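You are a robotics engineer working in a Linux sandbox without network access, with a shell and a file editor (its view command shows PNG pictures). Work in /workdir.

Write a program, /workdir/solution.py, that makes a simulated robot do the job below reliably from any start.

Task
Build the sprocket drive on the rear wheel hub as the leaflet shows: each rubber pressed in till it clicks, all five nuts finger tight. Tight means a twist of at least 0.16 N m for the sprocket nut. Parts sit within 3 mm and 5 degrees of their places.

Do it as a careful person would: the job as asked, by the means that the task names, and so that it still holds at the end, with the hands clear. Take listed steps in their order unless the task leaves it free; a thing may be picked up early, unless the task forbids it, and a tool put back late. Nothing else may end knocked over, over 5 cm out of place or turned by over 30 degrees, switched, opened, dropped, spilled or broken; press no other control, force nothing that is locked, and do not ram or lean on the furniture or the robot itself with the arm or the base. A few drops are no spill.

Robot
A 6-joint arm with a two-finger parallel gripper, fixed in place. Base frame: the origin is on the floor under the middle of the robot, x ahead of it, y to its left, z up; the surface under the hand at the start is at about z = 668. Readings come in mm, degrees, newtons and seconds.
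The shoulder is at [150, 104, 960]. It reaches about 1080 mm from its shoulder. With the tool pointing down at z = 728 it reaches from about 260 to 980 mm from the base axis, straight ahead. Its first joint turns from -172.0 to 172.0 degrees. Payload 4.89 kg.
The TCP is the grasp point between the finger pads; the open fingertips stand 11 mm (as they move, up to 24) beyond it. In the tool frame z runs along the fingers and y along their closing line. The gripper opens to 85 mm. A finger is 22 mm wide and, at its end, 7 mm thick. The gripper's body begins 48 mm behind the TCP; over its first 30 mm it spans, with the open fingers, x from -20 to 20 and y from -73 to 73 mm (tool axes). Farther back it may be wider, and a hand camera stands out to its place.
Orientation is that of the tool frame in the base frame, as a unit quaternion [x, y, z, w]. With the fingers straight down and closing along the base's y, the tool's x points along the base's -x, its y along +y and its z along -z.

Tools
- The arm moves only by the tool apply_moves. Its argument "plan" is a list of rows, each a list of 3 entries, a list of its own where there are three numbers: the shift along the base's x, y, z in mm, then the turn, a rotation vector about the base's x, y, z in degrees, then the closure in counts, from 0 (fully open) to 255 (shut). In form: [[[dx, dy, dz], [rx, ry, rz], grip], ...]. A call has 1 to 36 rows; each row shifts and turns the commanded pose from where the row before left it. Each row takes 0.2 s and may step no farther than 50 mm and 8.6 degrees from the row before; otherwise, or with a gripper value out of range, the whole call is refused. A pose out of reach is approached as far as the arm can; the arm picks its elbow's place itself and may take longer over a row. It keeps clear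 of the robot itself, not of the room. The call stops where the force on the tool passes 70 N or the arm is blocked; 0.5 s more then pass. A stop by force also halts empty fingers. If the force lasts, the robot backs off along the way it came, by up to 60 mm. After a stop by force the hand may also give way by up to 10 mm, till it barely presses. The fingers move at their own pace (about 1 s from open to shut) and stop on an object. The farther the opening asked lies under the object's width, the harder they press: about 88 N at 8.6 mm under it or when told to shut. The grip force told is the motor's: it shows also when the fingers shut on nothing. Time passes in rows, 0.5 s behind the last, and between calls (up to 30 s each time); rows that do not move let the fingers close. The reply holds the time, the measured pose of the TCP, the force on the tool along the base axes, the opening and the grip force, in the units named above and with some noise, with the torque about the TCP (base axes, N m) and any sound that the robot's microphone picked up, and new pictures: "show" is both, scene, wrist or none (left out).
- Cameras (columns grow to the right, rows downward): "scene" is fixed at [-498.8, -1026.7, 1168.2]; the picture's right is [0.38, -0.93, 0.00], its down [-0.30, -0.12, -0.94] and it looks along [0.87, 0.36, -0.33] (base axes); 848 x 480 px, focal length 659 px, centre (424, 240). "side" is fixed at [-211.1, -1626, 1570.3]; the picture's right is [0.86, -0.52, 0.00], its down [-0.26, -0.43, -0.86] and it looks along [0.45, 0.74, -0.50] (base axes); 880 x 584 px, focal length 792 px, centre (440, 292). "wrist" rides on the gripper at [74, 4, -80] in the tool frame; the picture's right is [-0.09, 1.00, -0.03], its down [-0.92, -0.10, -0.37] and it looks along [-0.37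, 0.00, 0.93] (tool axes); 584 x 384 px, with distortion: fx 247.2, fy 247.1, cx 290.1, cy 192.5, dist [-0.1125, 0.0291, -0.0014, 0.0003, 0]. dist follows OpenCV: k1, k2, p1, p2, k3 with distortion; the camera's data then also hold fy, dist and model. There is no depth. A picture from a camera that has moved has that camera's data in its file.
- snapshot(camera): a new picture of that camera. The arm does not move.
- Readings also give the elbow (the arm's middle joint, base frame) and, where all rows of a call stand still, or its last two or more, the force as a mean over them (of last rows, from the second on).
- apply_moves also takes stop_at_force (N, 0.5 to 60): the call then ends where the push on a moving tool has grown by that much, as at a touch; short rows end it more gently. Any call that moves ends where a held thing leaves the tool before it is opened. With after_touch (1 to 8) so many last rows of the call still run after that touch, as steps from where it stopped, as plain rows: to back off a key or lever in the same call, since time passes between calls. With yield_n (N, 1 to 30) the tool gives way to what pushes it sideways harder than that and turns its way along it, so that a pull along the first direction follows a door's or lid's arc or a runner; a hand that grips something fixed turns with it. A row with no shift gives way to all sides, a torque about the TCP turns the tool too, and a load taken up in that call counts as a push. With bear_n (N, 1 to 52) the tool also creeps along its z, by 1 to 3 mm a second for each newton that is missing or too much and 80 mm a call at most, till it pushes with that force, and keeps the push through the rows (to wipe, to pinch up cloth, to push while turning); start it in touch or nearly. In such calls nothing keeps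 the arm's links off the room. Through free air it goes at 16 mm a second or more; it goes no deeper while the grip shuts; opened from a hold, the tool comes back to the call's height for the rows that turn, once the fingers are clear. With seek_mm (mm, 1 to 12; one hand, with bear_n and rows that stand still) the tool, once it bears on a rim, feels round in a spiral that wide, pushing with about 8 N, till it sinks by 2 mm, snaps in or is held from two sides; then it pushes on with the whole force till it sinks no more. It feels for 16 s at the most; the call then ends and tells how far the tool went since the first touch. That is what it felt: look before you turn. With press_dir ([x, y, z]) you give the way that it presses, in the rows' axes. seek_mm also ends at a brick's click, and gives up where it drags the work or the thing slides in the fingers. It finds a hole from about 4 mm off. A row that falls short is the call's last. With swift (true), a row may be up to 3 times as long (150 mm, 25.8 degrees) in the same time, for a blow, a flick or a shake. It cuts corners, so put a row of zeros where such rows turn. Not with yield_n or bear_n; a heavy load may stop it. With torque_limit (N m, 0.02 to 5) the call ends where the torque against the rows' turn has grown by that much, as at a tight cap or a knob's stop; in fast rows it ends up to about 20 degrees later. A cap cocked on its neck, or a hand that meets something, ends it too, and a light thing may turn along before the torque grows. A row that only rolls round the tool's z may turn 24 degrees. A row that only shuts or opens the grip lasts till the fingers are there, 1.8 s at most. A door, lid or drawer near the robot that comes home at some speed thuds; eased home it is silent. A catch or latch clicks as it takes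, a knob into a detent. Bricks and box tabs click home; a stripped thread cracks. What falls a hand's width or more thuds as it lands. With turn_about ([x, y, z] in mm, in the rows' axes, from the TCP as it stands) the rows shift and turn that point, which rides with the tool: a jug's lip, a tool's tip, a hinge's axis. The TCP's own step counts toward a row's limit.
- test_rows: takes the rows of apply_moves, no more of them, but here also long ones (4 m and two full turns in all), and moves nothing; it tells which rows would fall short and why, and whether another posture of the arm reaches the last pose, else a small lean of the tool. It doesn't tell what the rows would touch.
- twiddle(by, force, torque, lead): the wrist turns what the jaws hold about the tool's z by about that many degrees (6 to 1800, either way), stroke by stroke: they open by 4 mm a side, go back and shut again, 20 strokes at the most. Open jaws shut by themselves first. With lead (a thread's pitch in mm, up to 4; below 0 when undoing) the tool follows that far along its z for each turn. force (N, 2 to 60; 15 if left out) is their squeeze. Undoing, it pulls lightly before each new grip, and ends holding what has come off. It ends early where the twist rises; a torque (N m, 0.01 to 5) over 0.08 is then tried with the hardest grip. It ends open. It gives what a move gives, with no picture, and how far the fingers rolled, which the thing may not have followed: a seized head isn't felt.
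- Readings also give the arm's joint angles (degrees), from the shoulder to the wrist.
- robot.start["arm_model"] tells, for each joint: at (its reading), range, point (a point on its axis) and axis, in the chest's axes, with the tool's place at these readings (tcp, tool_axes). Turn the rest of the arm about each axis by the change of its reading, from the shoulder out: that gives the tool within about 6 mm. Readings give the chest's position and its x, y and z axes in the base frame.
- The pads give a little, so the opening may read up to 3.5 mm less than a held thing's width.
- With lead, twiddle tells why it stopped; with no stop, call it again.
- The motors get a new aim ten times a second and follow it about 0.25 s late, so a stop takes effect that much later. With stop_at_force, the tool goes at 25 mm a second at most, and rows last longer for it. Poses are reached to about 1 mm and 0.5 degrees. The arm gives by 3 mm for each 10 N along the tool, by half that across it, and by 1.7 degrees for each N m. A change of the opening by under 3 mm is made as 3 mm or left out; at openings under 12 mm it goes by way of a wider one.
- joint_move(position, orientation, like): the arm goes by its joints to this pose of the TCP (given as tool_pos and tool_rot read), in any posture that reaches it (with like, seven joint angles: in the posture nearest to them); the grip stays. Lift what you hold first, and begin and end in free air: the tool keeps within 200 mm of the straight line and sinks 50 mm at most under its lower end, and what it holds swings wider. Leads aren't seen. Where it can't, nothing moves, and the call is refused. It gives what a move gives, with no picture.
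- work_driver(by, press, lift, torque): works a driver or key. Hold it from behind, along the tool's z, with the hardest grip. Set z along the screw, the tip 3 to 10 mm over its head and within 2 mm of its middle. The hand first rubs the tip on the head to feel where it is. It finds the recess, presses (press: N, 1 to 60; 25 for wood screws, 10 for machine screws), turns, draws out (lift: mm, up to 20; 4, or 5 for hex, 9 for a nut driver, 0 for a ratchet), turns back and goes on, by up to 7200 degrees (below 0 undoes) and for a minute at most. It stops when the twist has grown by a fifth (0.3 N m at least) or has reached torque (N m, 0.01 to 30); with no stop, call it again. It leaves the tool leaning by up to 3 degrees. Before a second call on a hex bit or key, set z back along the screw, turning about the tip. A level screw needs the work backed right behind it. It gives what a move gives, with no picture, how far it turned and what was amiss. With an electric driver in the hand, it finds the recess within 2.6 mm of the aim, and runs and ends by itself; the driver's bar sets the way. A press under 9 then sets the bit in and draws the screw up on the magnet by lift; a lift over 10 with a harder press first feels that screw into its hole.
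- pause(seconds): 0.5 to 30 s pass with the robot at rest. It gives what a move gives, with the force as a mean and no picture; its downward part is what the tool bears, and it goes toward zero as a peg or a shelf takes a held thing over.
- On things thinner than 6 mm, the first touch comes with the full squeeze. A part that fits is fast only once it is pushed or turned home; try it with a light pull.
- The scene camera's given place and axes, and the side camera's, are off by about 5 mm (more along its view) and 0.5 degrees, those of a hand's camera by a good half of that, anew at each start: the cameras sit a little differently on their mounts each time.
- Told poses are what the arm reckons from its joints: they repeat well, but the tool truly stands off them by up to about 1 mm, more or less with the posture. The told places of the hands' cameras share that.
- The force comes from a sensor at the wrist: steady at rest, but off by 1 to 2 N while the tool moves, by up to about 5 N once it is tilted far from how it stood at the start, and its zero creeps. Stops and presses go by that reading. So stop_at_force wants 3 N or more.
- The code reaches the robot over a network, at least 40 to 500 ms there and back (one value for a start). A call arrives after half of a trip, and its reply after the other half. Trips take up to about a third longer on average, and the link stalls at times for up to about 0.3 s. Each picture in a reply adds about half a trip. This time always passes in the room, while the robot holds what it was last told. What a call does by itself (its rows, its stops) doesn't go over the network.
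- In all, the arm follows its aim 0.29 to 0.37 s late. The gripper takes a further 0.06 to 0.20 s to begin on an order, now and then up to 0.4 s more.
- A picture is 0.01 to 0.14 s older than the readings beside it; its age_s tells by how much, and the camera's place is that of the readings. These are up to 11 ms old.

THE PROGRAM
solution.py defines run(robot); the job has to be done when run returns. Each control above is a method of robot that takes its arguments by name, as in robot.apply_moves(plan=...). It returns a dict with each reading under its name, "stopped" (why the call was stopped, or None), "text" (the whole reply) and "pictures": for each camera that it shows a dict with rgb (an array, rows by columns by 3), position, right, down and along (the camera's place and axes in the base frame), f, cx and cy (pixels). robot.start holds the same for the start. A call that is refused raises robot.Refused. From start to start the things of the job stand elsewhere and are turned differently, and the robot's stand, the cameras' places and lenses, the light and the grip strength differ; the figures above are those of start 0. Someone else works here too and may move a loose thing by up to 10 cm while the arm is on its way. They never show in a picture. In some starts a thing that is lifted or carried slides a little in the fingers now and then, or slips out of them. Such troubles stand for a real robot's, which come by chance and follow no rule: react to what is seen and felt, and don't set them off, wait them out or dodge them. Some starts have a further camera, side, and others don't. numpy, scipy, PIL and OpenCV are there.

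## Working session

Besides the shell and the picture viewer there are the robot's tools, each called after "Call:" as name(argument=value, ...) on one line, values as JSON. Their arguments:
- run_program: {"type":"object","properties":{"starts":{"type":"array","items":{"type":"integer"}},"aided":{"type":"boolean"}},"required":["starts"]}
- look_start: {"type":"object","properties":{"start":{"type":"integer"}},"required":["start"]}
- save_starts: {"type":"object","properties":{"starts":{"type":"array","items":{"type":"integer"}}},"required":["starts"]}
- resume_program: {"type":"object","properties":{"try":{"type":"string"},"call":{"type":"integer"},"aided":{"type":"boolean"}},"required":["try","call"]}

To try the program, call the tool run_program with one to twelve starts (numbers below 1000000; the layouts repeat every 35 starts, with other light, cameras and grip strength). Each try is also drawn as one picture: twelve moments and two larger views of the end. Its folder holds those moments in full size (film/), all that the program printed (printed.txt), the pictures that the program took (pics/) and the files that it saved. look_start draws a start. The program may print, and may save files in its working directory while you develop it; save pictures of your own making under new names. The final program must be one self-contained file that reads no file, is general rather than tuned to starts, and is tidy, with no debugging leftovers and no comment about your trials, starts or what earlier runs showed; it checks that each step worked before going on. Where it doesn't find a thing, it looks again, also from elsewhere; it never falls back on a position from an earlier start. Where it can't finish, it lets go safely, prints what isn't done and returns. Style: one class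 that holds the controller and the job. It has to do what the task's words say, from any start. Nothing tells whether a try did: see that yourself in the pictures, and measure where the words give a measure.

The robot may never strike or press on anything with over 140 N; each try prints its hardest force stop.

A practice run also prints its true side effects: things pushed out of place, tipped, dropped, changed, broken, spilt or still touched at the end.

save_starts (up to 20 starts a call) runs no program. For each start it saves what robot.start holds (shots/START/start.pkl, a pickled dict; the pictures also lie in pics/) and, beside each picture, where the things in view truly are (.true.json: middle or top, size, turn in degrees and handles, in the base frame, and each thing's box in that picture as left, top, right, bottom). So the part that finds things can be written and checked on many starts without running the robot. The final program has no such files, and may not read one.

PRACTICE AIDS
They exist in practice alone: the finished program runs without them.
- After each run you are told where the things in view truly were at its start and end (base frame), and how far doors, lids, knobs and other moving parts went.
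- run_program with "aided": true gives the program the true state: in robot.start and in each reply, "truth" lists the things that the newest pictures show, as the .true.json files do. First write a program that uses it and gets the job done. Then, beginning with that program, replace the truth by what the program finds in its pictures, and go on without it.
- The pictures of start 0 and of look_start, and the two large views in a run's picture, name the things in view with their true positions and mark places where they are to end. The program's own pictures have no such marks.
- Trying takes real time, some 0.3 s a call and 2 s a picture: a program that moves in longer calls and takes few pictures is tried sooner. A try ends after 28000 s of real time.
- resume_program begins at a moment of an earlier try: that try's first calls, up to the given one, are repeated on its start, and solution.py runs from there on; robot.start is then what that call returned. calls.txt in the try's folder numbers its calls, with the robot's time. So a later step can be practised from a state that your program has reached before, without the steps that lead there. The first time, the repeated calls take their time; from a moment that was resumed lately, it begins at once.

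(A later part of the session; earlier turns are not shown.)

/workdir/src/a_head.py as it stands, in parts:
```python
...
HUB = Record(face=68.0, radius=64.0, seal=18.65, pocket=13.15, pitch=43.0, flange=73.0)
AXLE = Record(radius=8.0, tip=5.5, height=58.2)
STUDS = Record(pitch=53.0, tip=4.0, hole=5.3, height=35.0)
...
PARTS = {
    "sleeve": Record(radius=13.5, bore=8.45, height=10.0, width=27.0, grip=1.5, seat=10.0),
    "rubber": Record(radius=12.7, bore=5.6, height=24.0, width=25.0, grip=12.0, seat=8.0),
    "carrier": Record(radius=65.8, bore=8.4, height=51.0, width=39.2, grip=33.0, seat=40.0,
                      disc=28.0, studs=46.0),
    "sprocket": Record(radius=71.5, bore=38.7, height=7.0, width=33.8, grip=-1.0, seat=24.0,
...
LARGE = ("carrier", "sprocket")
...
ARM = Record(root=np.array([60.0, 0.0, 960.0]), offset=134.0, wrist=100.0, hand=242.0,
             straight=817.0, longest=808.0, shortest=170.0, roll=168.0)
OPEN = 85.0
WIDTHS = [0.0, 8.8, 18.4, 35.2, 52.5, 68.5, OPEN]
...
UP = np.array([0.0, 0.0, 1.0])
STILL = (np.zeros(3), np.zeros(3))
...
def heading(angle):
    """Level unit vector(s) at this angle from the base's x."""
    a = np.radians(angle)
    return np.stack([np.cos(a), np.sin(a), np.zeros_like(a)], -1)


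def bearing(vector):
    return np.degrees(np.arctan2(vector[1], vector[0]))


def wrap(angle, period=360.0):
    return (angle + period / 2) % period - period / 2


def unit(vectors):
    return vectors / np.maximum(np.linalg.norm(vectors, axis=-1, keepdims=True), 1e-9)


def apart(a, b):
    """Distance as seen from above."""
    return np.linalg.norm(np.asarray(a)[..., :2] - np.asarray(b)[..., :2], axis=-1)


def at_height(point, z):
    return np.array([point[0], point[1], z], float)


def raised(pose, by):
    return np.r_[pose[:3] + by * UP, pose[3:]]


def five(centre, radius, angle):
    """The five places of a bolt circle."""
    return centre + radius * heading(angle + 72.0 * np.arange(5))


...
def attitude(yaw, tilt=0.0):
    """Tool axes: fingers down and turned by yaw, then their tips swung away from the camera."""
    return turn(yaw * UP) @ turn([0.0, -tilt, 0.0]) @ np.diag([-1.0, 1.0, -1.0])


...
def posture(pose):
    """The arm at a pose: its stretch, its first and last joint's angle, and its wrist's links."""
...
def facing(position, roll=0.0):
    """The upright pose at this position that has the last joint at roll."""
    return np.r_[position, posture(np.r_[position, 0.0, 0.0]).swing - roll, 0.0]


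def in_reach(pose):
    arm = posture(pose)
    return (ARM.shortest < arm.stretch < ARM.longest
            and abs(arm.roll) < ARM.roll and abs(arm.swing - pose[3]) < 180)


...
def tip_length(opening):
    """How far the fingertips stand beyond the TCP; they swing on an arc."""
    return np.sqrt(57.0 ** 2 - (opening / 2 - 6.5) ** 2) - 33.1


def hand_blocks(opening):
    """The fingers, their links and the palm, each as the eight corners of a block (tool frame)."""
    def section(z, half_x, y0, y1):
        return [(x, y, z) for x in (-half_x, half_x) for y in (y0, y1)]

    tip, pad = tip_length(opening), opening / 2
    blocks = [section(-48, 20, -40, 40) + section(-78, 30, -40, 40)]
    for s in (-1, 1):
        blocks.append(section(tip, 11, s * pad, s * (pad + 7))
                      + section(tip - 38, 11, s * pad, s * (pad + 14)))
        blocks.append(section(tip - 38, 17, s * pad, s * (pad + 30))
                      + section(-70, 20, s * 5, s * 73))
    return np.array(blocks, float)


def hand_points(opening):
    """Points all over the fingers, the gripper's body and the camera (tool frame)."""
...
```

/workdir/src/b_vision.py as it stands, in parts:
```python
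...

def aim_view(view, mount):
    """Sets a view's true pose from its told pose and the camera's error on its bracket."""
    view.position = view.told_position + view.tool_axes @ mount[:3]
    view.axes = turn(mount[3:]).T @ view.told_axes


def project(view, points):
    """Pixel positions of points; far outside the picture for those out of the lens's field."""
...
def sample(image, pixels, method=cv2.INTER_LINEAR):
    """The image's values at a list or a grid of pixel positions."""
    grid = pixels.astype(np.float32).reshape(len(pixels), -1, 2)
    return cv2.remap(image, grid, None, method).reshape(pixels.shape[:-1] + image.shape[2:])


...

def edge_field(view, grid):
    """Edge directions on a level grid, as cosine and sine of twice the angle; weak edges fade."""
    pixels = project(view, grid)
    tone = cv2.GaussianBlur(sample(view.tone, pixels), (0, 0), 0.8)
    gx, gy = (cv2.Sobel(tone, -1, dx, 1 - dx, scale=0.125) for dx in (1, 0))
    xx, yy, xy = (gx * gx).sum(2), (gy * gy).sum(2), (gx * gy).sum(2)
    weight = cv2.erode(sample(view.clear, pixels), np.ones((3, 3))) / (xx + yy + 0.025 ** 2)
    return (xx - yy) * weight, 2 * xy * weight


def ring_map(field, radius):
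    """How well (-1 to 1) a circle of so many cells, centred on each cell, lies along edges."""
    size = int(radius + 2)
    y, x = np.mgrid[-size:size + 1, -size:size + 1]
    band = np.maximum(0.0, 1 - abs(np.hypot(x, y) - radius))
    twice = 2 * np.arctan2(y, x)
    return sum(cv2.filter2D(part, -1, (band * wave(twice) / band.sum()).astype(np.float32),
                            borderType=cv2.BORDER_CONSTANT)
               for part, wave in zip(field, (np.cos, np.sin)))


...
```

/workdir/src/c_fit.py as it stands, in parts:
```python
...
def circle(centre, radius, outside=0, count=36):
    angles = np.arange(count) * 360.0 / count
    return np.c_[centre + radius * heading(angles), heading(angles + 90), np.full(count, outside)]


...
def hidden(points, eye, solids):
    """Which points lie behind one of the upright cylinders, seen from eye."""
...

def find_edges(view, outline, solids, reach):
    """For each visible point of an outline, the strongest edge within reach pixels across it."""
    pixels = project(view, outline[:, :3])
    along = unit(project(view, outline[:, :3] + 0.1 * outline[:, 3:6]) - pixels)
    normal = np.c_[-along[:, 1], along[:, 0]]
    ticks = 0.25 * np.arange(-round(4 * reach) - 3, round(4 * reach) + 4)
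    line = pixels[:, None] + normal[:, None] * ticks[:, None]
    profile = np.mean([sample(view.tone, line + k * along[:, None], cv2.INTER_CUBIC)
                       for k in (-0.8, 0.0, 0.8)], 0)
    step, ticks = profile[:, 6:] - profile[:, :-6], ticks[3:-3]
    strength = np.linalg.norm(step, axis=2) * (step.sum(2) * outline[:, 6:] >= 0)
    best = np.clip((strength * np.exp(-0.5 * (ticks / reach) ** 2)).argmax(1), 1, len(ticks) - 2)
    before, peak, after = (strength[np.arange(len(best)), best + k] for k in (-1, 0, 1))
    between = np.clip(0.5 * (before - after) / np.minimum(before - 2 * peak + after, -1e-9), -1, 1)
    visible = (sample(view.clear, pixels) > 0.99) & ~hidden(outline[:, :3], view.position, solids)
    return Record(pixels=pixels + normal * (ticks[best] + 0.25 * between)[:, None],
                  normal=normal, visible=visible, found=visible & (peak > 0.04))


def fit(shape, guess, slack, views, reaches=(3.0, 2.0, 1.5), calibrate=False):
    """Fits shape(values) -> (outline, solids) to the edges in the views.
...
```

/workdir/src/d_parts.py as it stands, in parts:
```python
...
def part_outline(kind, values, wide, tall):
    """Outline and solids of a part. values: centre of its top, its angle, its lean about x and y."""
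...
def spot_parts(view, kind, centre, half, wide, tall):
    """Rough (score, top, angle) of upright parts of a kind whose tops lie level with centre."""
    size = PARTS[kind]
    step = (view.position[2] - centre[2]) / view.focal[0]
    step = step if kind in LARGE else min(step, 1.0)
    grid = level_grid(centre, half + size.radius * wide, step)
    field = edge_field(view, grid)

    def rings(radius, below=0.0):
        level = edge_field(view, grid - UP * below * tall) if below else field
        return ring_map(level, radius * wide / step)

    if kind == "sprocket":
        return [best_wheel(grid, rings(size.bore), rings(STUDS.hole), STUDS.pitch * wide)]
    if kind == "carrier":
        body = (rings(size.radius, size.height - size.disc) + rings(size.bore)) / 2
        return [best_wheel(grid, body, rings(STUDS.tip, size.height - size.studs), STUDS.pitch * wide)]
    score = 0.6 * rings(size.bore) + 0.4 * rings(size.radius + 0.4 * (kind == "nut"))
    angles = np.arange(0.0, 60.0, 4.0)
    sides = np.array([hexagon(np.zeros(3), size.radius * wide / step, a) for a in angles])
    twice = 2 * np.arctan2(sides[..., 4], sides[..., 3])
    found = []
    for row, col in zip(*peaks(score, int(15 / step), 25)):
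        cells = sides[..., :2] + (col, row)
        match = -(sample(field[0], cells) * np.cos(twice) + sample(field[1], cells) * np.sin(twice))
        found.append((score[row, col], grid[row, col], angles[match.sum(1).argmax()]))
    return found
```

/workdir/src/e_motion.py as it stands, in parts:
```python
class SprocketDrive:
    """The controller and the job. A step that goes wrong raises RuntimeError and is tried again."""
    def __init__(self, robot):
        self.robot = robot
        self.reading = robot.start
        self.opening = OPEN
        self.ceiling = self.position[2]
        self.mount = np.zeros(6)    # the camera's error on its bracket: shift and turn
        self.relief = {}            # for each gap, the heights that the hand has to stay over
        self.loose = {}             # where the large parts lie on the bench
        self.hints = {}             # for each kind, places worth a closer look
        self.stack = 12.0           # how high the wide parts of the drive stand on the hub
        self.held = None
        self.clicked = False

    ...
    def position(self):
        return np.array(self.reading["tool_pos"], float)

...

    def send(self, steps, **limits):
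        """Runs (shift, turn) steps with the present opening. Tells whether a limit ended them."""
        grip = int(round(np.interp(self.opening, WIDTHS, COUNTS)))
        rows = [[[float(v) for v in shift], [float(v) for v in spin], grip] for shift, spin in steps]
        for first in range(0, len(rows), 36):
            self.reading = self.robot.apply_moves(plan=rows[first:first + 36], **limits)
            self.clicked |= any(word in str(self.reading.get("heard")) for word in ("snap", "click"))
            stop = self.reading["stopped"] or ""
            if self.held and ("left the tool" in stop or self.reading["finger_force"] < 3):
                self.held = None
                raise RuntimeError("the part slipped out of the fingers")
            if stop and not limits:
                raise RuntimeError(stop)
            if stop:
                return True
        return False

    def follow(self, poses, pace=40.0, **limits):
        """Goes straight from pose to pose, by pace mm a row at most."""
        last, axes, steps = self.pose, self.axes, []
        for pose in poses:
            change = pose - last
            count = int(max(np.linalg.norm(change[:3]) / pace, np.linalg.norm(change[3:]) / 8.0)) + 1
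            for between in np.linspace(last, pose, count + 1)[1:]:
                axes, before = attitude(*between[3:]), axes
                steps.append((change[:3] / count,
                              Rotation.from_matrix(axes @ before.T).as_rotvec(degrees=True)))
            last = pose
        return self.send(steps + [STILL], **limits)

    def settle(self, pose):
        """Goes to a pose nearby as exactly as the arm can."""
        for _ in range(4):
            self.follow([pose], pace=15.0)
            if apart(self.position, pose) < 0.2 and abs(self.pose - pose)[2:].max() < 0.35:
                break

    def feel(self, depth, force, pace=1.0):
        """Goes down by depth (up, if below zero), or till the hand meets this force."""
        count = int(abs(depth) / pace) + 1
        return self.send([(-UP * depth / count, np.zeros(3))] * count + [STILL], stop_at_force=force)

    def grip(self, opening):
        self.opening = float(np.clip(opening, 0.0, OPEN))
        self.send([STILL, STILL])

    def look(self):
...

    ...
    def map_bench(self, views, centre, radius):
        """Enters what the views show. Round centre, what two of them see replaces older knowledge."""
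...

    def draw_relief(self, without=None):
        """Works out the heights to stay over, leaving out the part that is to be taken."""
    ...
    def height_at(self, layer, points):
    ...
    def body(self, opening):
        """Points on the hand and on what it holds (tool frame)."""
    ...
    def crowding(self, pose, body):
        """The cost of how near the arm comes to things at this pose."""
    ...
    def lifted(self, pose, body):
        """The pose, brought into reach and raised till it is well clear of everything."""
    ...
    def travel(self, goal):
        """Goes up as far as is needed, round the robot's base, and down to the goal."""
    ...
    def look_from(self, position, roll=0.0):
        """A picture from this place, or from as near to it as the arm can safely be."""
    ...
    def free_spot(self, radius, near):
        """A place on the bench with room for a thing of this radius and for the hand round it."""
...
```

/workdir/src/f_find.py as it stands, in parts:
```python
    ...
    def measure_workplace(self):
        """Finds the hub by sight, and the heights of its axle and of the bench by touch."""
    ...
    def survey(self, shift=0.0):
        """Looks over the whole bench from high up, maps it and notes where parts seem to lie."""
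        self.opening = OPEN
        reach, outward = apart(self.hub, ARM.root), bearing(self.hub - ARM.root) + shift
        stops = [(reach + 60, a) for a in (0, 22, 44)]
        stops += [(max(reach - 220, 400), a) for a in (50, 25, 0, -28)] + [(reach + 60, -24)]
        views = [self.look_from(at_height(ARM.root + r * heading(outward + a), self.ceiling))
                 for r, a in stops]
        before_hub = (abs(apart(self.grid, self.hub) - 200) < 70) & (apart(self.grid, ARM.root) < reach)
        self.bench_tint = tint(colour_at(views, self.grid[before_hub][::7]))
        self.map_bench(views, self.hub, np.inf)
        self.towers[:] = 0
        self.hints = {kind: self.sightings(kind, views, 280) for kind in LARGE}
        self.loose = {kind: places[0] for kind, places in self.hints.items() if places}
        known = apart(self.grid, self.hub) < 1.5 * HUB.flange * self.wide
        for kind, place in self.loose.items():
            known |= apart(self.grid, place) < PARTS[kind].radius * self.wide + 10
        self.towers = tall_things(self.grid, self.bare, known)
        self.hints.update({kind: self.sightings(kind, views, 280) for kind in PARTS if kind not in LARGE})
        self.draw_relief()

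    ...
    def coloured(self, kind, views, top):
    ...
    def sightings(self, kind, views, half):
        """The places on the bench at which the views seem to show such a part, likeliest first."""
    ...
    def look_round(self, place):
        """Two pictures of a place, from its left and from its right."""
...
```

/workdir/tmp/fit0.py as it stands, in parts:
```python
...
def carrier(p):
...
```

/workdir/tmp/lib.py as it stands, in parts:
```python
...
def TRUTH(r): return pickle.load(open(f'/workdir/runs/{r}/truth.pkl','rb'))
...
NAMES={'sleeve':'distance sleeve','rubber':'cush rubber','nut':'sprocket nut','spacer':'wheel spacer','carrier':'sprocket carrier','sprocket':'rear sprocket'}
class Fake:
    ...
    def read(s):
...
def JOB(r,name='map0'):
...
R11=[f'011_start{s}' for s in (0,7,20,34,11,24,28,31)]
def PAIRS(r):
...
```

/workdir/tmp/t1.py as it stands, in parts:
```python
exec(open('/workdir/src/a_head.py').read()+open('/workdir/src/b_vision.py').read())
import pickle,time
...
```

View /workdir/tmp/m.png

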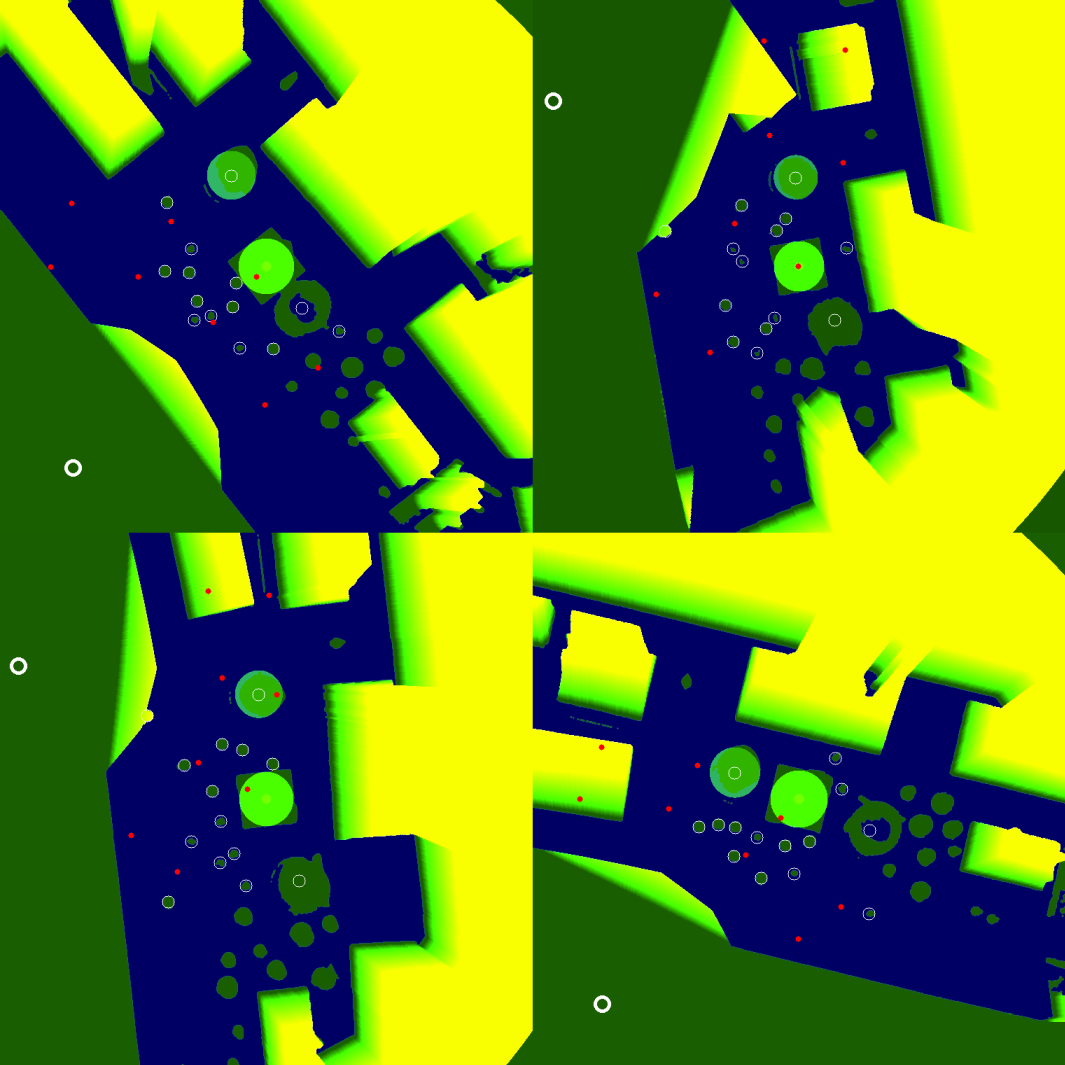

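```bash
cd /workdir/src; python3 - <<'E'
s=open('b_vision.py').read()
a=s.index('def edge_field'); b=s.index('def ring_map')
s=s[:a]+'''def edge_directions(tone, blur):
    """Cosine and sine of twice the angle of each pixel's gradient; weak edges fade."""
    tone = cv2.GaussianBlur(tone, (0, 0), blur)
    gx, gy = (cv2.Sobel(tone, -1, dx, 1 - dx, scale=0.125) for dx in (1, 0))
    xx, yy, xy = (gx * gx).sum(2), (gy * gy).sum(2), (gx * gy).sum(2)
    return np.array([xx - yy, 2 * xy]) / (xx + yy + np.float32(0.025 ** 2))


def edge_field(view, grid):
    """A view's edge directions on a level grid."""
    pixels = project(view, grid)
    clear = cv2.erode(sample(view.clear, pixels), np.ones((3, 3)))
    return edge_directions(sample(view.tone, pixels), 0.8) * clear


def along_edges(field, cells, tangents):
    """For each cell, how well (-1 to 1) an edge there runs along the tangent."""
    twice = 2 * np.arctan2(tangents[..., 1], tangents[..., 0])
    return -sample(field[0], cells) * np.cos(twice) - sample(field[1], cells) * np.sin(twice)


'''+s[b:]
s=s.replace("""    aim_view(view, mount)
    clear""","""    view.edges = edge_directions(view.tone, 0.6)
    aim_view(view, mount)
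    clear""")
open('b_vision.py','w').write(s)

s=open('c_fit.py').read()
s=s.replace('''def find_edges(view, outline, solids, reach):
    """For each visible point of an outline, the strongest edge within reach pixels across it."""
    pixels = project(view, outline[:, :3])
    along = unit(project(view, outline[:, :3] + 0.1 * outline[:, 3:6]) - pixels)
''','''def trace(view, outline, solids):
    """An outline in a picture: its pixels, its directions there, and which of them are in sight."""
    pixels = project(view, outline[:, :3])
    along = unit(project(view, outline[:, :3] + 0.1 * outline[:, 3:6]) - pixels)
    visible = (sample(view.clear, pixels) > 0.99) & ~hidden(outline[:, :3], view.position, solids)
    return pixels, along, visible


def agreement(views, outline, solids=()):
    """For each point of an outline that a view has in sight, how well it runs along an edge."""
    scores = [np.zeros(1)]
    for view in views:
        pixels, along, visible = trace(view, outline, solids)
        scores.append(along_edges(view.edges, pixels, along)[visible])
    return np.concatenate(scores)


def find_edges(view, outline, solids, reach):
    """For each visible point of an outline, the strongest edge within reach pixels across it."""
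    pixels, along, visible = trace(view, outline, solids)
''').replace('''    visible = (sample(view.clear, pixels) > 0.99) & ~hidden(outline[:, :3], view.position, solids)
    return Record(pixels=''','''    return Record(pixels=''')
open('c_fit.py','w').write(s)

s=open('d_parts.py').read()
s=s.replace('''    twice = 2 * np.arctan2(sides[..., 4], sides[..., 3])
''','').replace('''        cells = sides[..., :2] + (col, row)
        match = -(sample(field[0], cells) * np.cos(twice) + sample(field[1], cells) * np.sin(twice))
''','''        match = along_edges(field, sides[..., :2] + (col, row), sides[..., 3:5])
''').replace("310.0)","330.0)")
open('d_parts.py','w').write(s)

s=open('a_head.py').read()
s=s.replace('''def hand_blocks''','''def pinch_pose(low, depth, yaw, tilt, width):
    """The pose that has the fingers' lowest corners level with the point low, and their pads
    centred over it at depth above that."""
    axes, slant = attitude(yaw, tilt), np.radians(max(abs(tilt), 0.01))
    chord = min(depth / np.tan(slant), 22 / np.cos(slant) - depth * np.tan(slant))
    side = np.copysign(1.0, tilt)
    corner = low - side * heading(yaw) * (chord - depth * np.tan(slant)) / 2
    return np.r_[corner - 11 * side * axes[:, 0] - tip_length(width) * axes[:, 2], yaw, tilt]


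def hand_blocks''')
open('a_head.py','w').write(s)

s=open('e_motion.py').read()
s=s.replace("self.ceiling = self.position[2]\n","self.ceiling = self.position[2] + 20.0\n")
s=s.replace('''    def follow(self, poses, pace=40.0, **limits):
        """Goes straight from pose to pose, by pace mm a row at most."""''','''    def follow(self, poses, pace=40.0, rate=8.0, **limits):
        """Goes straight from pose to pose, by pace mm and rate degrees a row at most."""''').replace("np.linalg.norm(change[3:]) / 8.0)","np.linalg.norm(change[3:]) / rate)")
s=s.replace("return self.send(steps + [STILL], **limits)\n\n    def settle","return self.send(steps + [STILL], swift=rate > 8.0, **limits)\n\n    def settle")
s=s.replace("def send(self, steps, **limits)","def send(self, steps, swift=False, **limits)").replace("rows[first:first + 36], **limits)","rows[first:first + 36], swift=swift, **limits)")
open('e_motion.py','w').write(s)

s=open('f_find.py').read()
a=s.index("        stops = [(reach"); b=s.index("        before_hub")
s=s[:a]+'''        stops = [(reach + 60, a) for a in (0, 20, 40)] + [(460, a) for a in (55, 25, -5, -38)]
        stops.append((reach + 60, -23))
        views = [self.look_from(at_height(ARM.root + r * heading(outward + a), self.bench + 375))
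                 for r, a in stops]
'''+s[b:]
s+='''    def measure(self, kind, views, top, half, rise=0.01, lean=0.001):
        """The best fit of an upright part within half of top; rise and lean are its slack."""
        def shape(values):
            return part_outline(kind, values, self.wide, self.tall)

        best = Record(kind=kind, top=top, angle=0.0, lean=np.zeros(2), quality=0.0)
        for view in views:
            spots = spot_parts(view, kind, top, half, self.wide, self.tall)
            for _, spot, angle in [s for s in spots if s[0] > 0.2 and apart(s[1], top) < half][:1]:
                values, _ = fit(shape, np.r_[spot, angle, 0, 0], [2, 2, rise, 5, lean, lean], views)
                outline, solids = shape(values)
                quality = min(agreement(views, ring, solids).mean() for ring in np.split(outline, [36]))
                if quality > best.quality and self.coloured(kind, views, values[:3]):
                    best = Record(kind=kind, top=values[:3], angle=values[3], lean=values[4:], quality=quality)
        return best

    def likeness(self, part, views):
        """How much a fit looks like the part: clear edges, bare bench round it, no gear's teeth."""
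        if part.kind in LARGE:
            return part.quality + 0.25
        radius = PARTS[part.kind].radius * self.wide
        rings = [circle(part.top, radius + gap, count=72) for gap in (2.5, 4.0, 6.0, 8.0)]
        teeth = max((agreement(views, ring) < -0.25).mean() for ring in rings)
        bare = self.height_at(self.bare.astype(np.float32), rings[-1][:, :3]).mean()
        return part.quality + 0.25 * bare - 2.0 * max(teeth - 0.1, 0.0)

    def recognise(self, kind, views, place):
        """The part of this kind that stands near place, if there is one."""
        for level in {self.level(kind), self.bench + PARTS[kind].height * self.tall}:
            part = self.measure(kind, views, at_height(place, level), 20.0, rise=2.0)
            if abs(part.top[2] - level) < 3.5 and self.likeness(part, views) > 0.75:
                part.top[2] = level
                return part
        return None

    def locate(self, kind):
        """Follows up the hints till it has such a part before it; looks over the bench anew if not."""
        for shift in (0.0, 10.0, -10.0):
            if shift:
                self.survey(shift)
            hints, visited = self.hints[kind], []
            while hints and len(visited) < 10:
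                place = hints.pop(0)
                if any(apart(place, other) < 15 for other in visited):
                    continue
                visited.append(place)
                views = self.look_round(place)
                self.map_bench(views, place, 130.0)
                part = self.recognise(kind, views, place)
                if part:
                    if kind in LARGE:
                        self.loose[kind] = part.top
                    return part
                self.draw_relief()
                hints[:0] = self.sightings(kind, views, 150)[:2]
        raise LookupError(f"no {kind} was found")

'''
open('f_find.py','w').write(s)
E
cat > g_grasp.py <<'E'
    # ------------------------------------------------------------ taking and putting down

    def grasp_pose(self, part, yaw, tilt):
        """The sprocket is taken by its wall between two holes, all else across its middle."""
        size = PARTS[part.kind]
        low = part.top - UP * ((size.height - size.grip) * self.tall + 0.2 * abs(tilt))
        low[2] = max(low[2], self.bench + 1.0)
        if part.kind == "sprocket":
            side = 1 if abs(wrap(yaw + 90 - part.angle, 72)) > 18 else -1
            low = low + side * 54.5 * self.wide * heading(yaw + 90)
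        return pinch_pose(low, (part.top[2] - low[2]) / 2, yaw, tilt, size.width * self.wide)

    def best_pose(self, poses, body, extra=lambda pose: 0.0, rise=45.0):
        """Of these poses, the one that is clearest of things and can be reached from above."""
        yaw = self.pose[3]
        poses = [pose for pose in poses if in_reach(pose) and in_reach(raised(pose, rise))]
        if not poses:
            raise RuntimeError("the place is out of reach")
        return min(poses, key=lambda p: self.crowding(p, body) + extra(p) + 0.01 * abs(p[3] - yaw))

    def plan_grasp(self, part, tilts):
        """The best pose in which to take a part; with one of these tilts if that can be done."""
        def awkwardness(pose):
            slant_of_view = abs(pose[4] + 27.0)
            return 0.4 * abs(pose[4]) + 35.0 * (pose[4] not in tilts) + max(slant_of_view - 50.0, 0.0)

        first, step = {"carrier": (0, 36), "sprocket": (18, 36), "nut": (30, 60)}.get(part.kind, (0, 12))
        yaws = part.angle + first + np.arange(-360, 360, step)
        poses = [self.grasp_pose(part, yaw, tilt) for yaw in yaws for tilt in range(-45, 46, 5)]
        return self.best_pose(poses, hand_points(PARTS[part.kind].width * self.wide + 12), awkwardness)

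    def hold(self, part):
        """Notes how a part, as just seen, sits in the hand."""
        size = PARTS[part.kind]
        foot = part.top - UP * size.height * self.tall
        underside = np.vstack([circle(foot, share * size.radius * self.wide, count=24)[:, :3]
                               for share in (0.1, 0.4, 0.7, 1.0)])
        self.held = Record(kind=part.kind, angle=part.angle - self.pose[3], tilt=self.pose[4],
                           top=(part.top - self.position) @ self.axes,
                           points=(underside - self.position) @ self.axes)

    def carrying(self, foot, yaw):
        """The pose that has the middle of the held part's underside at foot."""
        top = foot + UP * PARTS[self.held.kind].height * self.tall
        return np.r_[top - attitude(yaw, self.held.tilt) @ self.held.top, yaw, self.held.tilt]

    def pick(self, part, tilts):
        """Comes over a part, looks whether it is still there, and grips it."""
        width = PARTS[part.kind].width * self.wide
        self.draw_relief(without=part)
        pose = self.plan_grasp(part, tilts)
        self.draw_relief()
        self.opening = width + 24
        self.travel(raised(pose, 45.0))
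        part = self.measure(part.kind, [self.look()], part.top, 8.0)
        if part.quality < 0.45:
            raise RuntimeError(f"the {part.kind} is no longer where it was")
        pose = self.grasp_pose(part, *pose[3:])
        clear = part.top[2] + 4 - (pose[:3] + hand_points(width) @ attitude(*pose[3:]).T)[:, 2].min()
        self.opening = width + 12
        self.settle(raised(pose, clear))
        if self.feel(self.position[2] - pose[2], 5.0, pace=2.0):
            if self.position[2] > pose[2] + 2.5 + 0.2 * abs(pose[4]):
                raise RuntimeError(f"the fingers met something beside the {part.kind}")
            self.follow([raised(self.pose, 1.5)])
        self.grip(width - 12)
        if self.reading["finger_force"] < 8 or abs(self.reading["grip_width"] - width) > 5:
            self.grip(width + 12)
            raise RuntimeError(f"the fingers did not close on the {part.kind}")
        part.top -= self.axes[:, 1] * ((pose[:3] - self.position) @ self.axes[:, 1])
        self.hold(part)
        self.held.tilt = pose[4]
        self.loose.pop(part.kind, None)
        self.draw_relief(without=part)

    def release(self):
        width, self.held = PARTS[self.held.kind].width * self.wide, None
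        self.grip(width + 9)

    def put_down(self):
        """Stands the held part on a free spot within easy reach."""
        kind = self.held.kind
        spot = self.free_spot(PARTS[kind].radius * self.wide, self.position)
        poses = [self.carrying(spot + 8 * UP, yaw) for yaw in range(-300, 300, 15)]
        self.travel(self.best_pose(poses, self.body(self.reading["grip_width"] + 9)))
        self.feel(16.0, 5.0)
        self.release()
        self.hints[kind].insert(0, spot)
        self.bare &= apart(self.grid, spot) > PARTS[kind].radius * self.wide
        if kind in LARGE:
            self.loose[kind] = spot
        self.draw_relief()

    def take(self, kind, mouth, swing):
        """Takes a part so that the hand can bring it over mouth, and turn by swing each way there."""
        size = PARTS[kind]
        tips = mouth + UP * (size.grip * self.tall + HOVER + 4)
        yaw = facing(tips)[3]
        least = next((tilt for tilt in range(0, 30, 5)
                      if all(in_reach(pinch_pose(tips, 5.0, yaw + by, tilt, size.width * self.wide))
                             for by in (-swing, swing))), 30)
        tilts = range(least or -20, 31, 5) if kind in LARGE else [least]
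        for _ in range(3):
            part = self.locate(kind)
            self.hints[kind].insert(0, part.top)
            self.pick(part, tilts)
            self.hints[kind].pop(0)
            if self.held.tilt in tilts:
                return
            self.put_down()
        raise RuntimeError(f"no fitting grip on the {kind} was found")

    def look_at_held(self):
        """Measures anew how the part sits in the fingers."""
        tilt = self.held.tilt
        part = self.measure(self.held.kind, [self.look()], self.position + self.axes @ self.held.top, 8.0)
        if part.quality < 0.3:
            raise RuntimeError(f"the {part.kind} has shifted in the fingers")
        self.hold(part)
        self.held.tilt = tilt

    def insert(self, mouth, yaws, depth, angle=None):
        """Lowers the held part from mouth by depth. A large part is turned to match angle."""
        def sunk():
            return self.carrying(mouth, yaw)[2] - self.position[2]

        poses = [self.carrying(mouth + HOVER * UP, yaw) for yaw in yaws]
        hover = self.best_pose(poses, hand_points(self.reading["grip_width"]), rise=0.0)
        self.travel(hover)
        yaw = hover[3]
        for _ in range(3):
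            self.look_at_held()
            if angle is not None:
                yaw += wrap(angle - self.held.angle - yaw, 72)
            self.settle(self.carrying(mouth + 4 * UP, yaw))
            self.feel(depth + 8, 6.0, pace=2.0 if depth > 5 else 1.0)
            if sunk() > depth - min(6.0, 0.6 * depth):
                return
            self.follow([self.carrying(mouth + HOVER * UP, yaw)], pace=10.0)
        raise RuntimeError(f"the {self.held.kind} would not go into its place")

E
sed -i 's/^OPEN = 85.0/OPEN = 85.0\nHOVER = 10.0/' a_head.py
cat > h_job.py <<'E'
    # ------------------------------------------------------------ the leaflet's steps

    def seat(self, kind, place=None):
        """The middle of a part's top when it is home."""
        return at_height(self.hub if place is None else place, self.hub[2] + PARTS[kind].seat * self.tall)

    def slide_on(self, kind):
        """Puts the sleeve or the spacer on the axle."""
        size = PARTS[kind]
        self.take(kind, self.axle, 20.0)
        self.insert(self.axle, range(-300, 300, 10), (AXLE.height - size.seat + size.height) * self.tall)
        self.release()

    def put_rubber(self, pocket):
        self.take("rubber", pocket, 40.0)
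        across = bearing(pocket - self.hub) + np.add.outer([-360, -180, 0, 180, 360], [-20, 0, 20]).ravel()
        self.insert(pocket, across, (PARTS["rubber"].grip - 2) * self.tall)
        self.release()

    def press(self, point, most):
        """Presses with the fingertips on a point till it clicks; gives the height it is then at."""
        self.travel(self.lifted(self.pose, self.body(self.opening)))
        self.opening = 8.0
        yaws = bearing(point - self.hub) + np.arange(-360, 361, 180)
        poses = [pinch_pose(point + 8 * UP, 0.3, yaw, tilt, 8.0) for yaw in yaws for tilt in range(0, 30, 5)]
        pose = self.best_pose(poses, hand_points(8.0), lambda p: 50.0 * p[4], rise=10.0)
        self.travel(pose)
        self.settle(pose)
        self.feel(14.0, 5.0)
        for _ in range(8):
            lacking = most - self.reading["wrist_force"][2]
            if self.clicked or lacking < 3:
                break
            self.send([(-UP * min(lacking, 12.0) / 9.0, np.zeros(3))] * 3 + [STILL])
        height = point[2] + 8 + self.position[2] - pose[2]
        self.feel(-12 - self.reading["wrist_force"][2] / 2, 60.0, pace=5.0)
        return height

    def press_rubber(self, pocket):
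        self.clicked = False
        top = self.seat("rubber", pocket)
        self.press(top, 58.0)

    def put_carrier(self):
        size = PARTS["carrier"]
        mouth = self.axle - UP * 18.0 * self.tall
        self.take("carrier", self.axle, 40.0)
        angle = self.pocket + 36
        yaws = wrap(angle - self.held.angle, 72) + np.arange(-288, 289, 72)
        self.insert(mouth, yaws, mouth[2] - self.hub[2] - (size.seat - size.height) * self.tall, angle)
        self.release()
        self.stack = STUDS.height + 2
        self.draw_relief()

    def find_studs(self):
        top = self.seat("carrier")
        self.carrier = self.measure("carrier", self.look_round(top - 50 * UP), top, 5.0, rise=2.0, lean=1.0)
        tips = at_height(self.carrier.top, self.hub[2] + STUDS.height * self.tall)
        return tips

    def put_sprocket(self, tips):
        size = PARTS["sprocket"]
        self.take("sprocket", tips, 40.0)
        yaws = wrap(self.carrier.angle - self.held.angle, 72) + np.arange(-288, 289, 72)
        self.insert(tips, yaws, (STUDS.height - size.seat + size.height) * self.tall - 0.2 * abs(self.held.tilt), self.carrier.angle)
        self.release()

    def put_nut(self, stud):
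        size = PARTS["nut"]
        width, pitch = size.width * self.wide, 1.5 * self.tall
        self.take("nut", stud, 75.0)
        yaws = [yaw for yaw in np.arange(-300, 300, 2) if in_reach(self.carrying(stud + HOVER * UP, yaw))]
        stroke = 60 * int((yaws[-1] - yaws[0] - 4) / 60)
        first = (yaws[-1] + yaws[0] + stroke) / 2
        self.insert(stud, [first], 2.0)
        held, turned = self.held, 0.0
        start = stud + UP * (self.position[2] - self.carrying(stud, first)[2] - 1.0)

        def at(yaw, turned):
            top = start + UP * (size.height * self.tall - pitch * turned / 360)
            return np.r_[top - attitude(yaw, held.tilt) @ held.top, yaw, held.tilt]

        while turned < 3000:
            rate = 8.0 if held.tilt or turned + stroke > 1900 else 22.0
            way = np.linspace(0, stroke, int(stroke / (rate - 0.6)) + 2)[1:]
            tight = self.follow([at(first - by, turned + by) for by in way], rate=rate, torque_limit=0.12)
            if tight:
                break
            turned += stroke
            self.release()
            self.follow([at(first - stroke + by, turned) for by in way], rate=rate)
            self.grip(width - 12)
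            self.held = held
        self.after_tight()
        self.release()

    def work(self):
        self.measure_workplace()
        pockets = five(self.hub, HUB.pitch * self.wide, self.pocket)
        self.attempt(self.slide_on, "sleeve")
        for pocket in pockets:
            self.attempt(self.put_rubber, pocket)
            self.attempt(self.press_rubber, pocket)
        self.attempt(self.put_carrier)
        tips = self.find_studs()
        self.attempt(self.put_sprocket, tips)
        for stud in five(tips, STUDS.pitch * self.wide, self.carrier.angle)[[0, 2, 4, 1, 3]]:
            self.attempt(self.put_nut, stud)
        self.attempt(self.slide_on, "spacer")

    def attempt(self, step, *arguments):
        for _ in range(4):
            try:
                if self.held:
                    self.put_down()
                return step(*arguments)
            except RuntimeError as trouble:
                print(f"{trouble}; trying again")
        raise LookupError("gave up")


def run(robot):
    SprocketDrive(robot).work()
E
python3 - <<'E'
s=open('/workdir/src/e_motion.py').read()
s=s.replace('''                self.held = None
                raise RuntimeError("the part slipped out of the fingers")''','''                lost, self.held = self.held, None
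                self.hints[lost.kind].insert(0, at_height(self.position + self.axes @ lost.top, self.level(lost.kind)))
                raise RuntimeError(f"the {lost.kind} slipped out of the fingers")''')
open('/workdir/src/e_motion.py','w').write(s)
E
cd ../tmp; cat > t28.py <<'E'
from lib import *
L={}
for r in R11:
    J=JOB(r,'map1'); T=TRUTH(r); print(r,end=' ')
    for p,vs in PAIRS(r):
        for k in PARTS:
            tr=np.array([t['centre'] for t in T if t['name']==NAMES[k]])
            q=J.measure(k,vs,at_height(p,J.level(k)),20.,rise=2.)
            if q.quality==0: continue
            ok=apart(tr,q.top).min()<4
            L.setdefault((k,bool(ok)),[]).append(round(float(J.likeness(q,vs)*(abs(q.top[2]-J.level(k))<3.5)),2))
            if ok and apart(p,q.top)<10:
                J.stack=37 if k in('nut','spacer','sprocket') else 12
                lo=J.loose
                if J.stack>20: J.loose={}
                J.draw_relief(q); J.loose=lo; t0=time.time()
                g=J.plan_grasp(q,range(-20,31,5) if k in LARGE else [0]); c=J.crowding(g,hand_points(PARTS[k].width*J.wide+12))
                if c>0 or g[4]: print(f'| {k} R{apart(q.top,ARM.root):.0f} h{apart(q.top,J.hub):.0f} roll {posture(g).roll:.0f} tilt {g[4]:.0f} c{c:.0f}',end=' ')
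    print()
for k in sorted(L): print(k,len(L[k]),sorted(L[k],reverse=not k[1])[:5])
E
python3 t28.py
```

```text
011_start0 | nut R658 h239 roll -0 tilt 25 c0 | nut R663 h287 roll -137 tilt 10 c0 | sleeve R713 h317 roll 33 tilt 10 c0 | nut R800 h146 roll -148 tilt 25 c9 | sprocket R1028 h197 roll 4 tilt 30 c970 | nut R993 h291 roll -33 tilt 25 c9 | spacer R924 h332 roll -60 tilt 10 c0 | nut R507 h337 roll -129 tilt 10 c0 | rubber R737 h184 roll 136 tilt 0 c66 
011_start7 | nut R602 h266 roll 31 tilt 5 c0 | nut R598 h216 roll 104 tilt 10 c0 | nut R689 h141 roll -97 tilt 35 c6 | spacer R601 h191 roll 105 tilt 5 c11 | nut R498 h423 roll 45 tilt 5 c0 | rubber R853 h121 roll -89 tilt 0 c70 | nut R894 h136 roll 97 tilt 10 c1033 | sprocket R989 h207 roll -28 tilt 30 c12 | sleeve R878 h331 roll -27 tilt 10 c0 
011_start20 | nut R732 h234 roll 94 tilt 10 c0 | nut R782 h173 roll -165 tilt 10 c0 | nut R619 h227 roll -149 tilt 10 c0 | spacer R723 h318 roll -27 tilt 10 c0 | nut R875 h283 roll 123 tilt 10 c6 | sprocket R916 h206 roll 99 tilt 15 c537 | sleeve R833 h119 roll -88 tilt 25 c860 
011_start34 | nut R660 h191 roll -80 tilt 10 c6 | nut R565 h281 roll 118 tilt 10 c12 | nut R611 h256 roll 157 tilt 10 c0 | sleeve R705 h352 roll -26 tilt 10 c0 | nut R832 h204 roll -16 tilt 10 c0 | nut R862 h131 roll 87 tilt 0 c895 | sprocket R1044 h221 roll -19 tilt 45 c698 | spacer R514 h377 roll 12 tilt 10 c0 
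011_start11 | nut R712 h220 roll 145 tilt 5 c0 | spacer R650 h221 roll 25 tilt 10 c0 | nut R546 h256 roll 17 tilt 5 c12 | nut R586 h212 roll -128 tilt 10 c7 | sleeve R648 h150 roll -164 tilt 10 c9 | rubber R705 h98 roll -157 tilt -10 c1017 | nut R586 h246 roll -144 tilt 10 c0 | nut R854 h279 roll 44 tilt 30 c11 | sprocket R797 h157 roll 128 tilt 20 c40 | carrier R949 h277 roll 15 tilt 15 c0 
011_start24 | nut R707 h163 roll -150 tilt 10 c0 | nut R664 h195 roll 75 tilt 10 c0 | rubber R738 h121 roll -117 tilt 0 c179 | rubber R745 h142 roll 135 tilt 0 c57 | nut R937 h147 roll -89 tilt 35 c1668 | sprocket R1020 h185 roll 21 tilt 25 c962 | nut R886 h163 roll 63 tilt 25 c14 | sleeve R890 h199 roll -120 tilt 15 c9 | nut R924 h274 roll 52 tilt 25 c7 | spacer R860 h285 roll -85 tilt 10 c0 
011_start28 | nut R729 h144 roll -105 tilt 25 c10 | spacer R552 h253 roll 123 tilt 10 c0 | rubber R778 h103 roll -111 tilt 0 c104 | nut R704 h246 roll 73 tilt 10 c0 | nut R805 h224 roll 111 tilt 10 c10 | nut R816 h181 roll 123 tilt 10 c0 | nut R903 h254 roll -58 tilt 30 c8 | sleeve R799 h406 roll -24 tilt 10 c0 | sprocket R1009 h251 roll 9 tilt 25 c153 
011_start31 | nut R662 h213 roll 66 tilt 5 c0 | sleeve R751 h124 roll 112 tilt 10 c152 | nut R649 h162 roll -65 tilt 25 c10 | spacer R579 h249 roll 110 tilt 10 c15 | nut R968 h157 roll 119 tilt -25 c1749 | nut R920 h127 roll 36 tilt 5 c1273 | sprocket R911 h222 roll 110 tilt 20 c31 | nut R805 h384 roll -80 tilt 5 c0 
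('carrier', False) 19 [0.38, 0.35, 0.34, 0.33, 0.32]
('carrier', True) 8 [0.9, 0.93, 0.95, 0.96, 0.96]
('nut', False) 71 [0.69, 0.62, 0.61, 0.6, 0.6]
('nut', True) 39 [1.0, 1.01, 1.03, 1.03, 1.04]
('rubber', False) 70 [0.65, 0.6, 0.58, 0.57, 0.56]
('rubber', True) 38 [0.76, 0.97, 0.99, 0.99, 1.01]
('sleeve', False) 14 [0.78, 0.59, 0.55, 0.54, 0.16]
('sleeve', True) 8 [0.9, 0.92, 0.96, 0.97, 0.99]
('spacer', False) 9 [0.56, 0.46, 0.26, 0.2, 0.19]
('spacer', True) 8 [0.94, 0.95, 0.97, 0.98, 1.04]
('sprocket', True) 8 [1.06, 1.08, 1.1, 1.1, 1.11]
```

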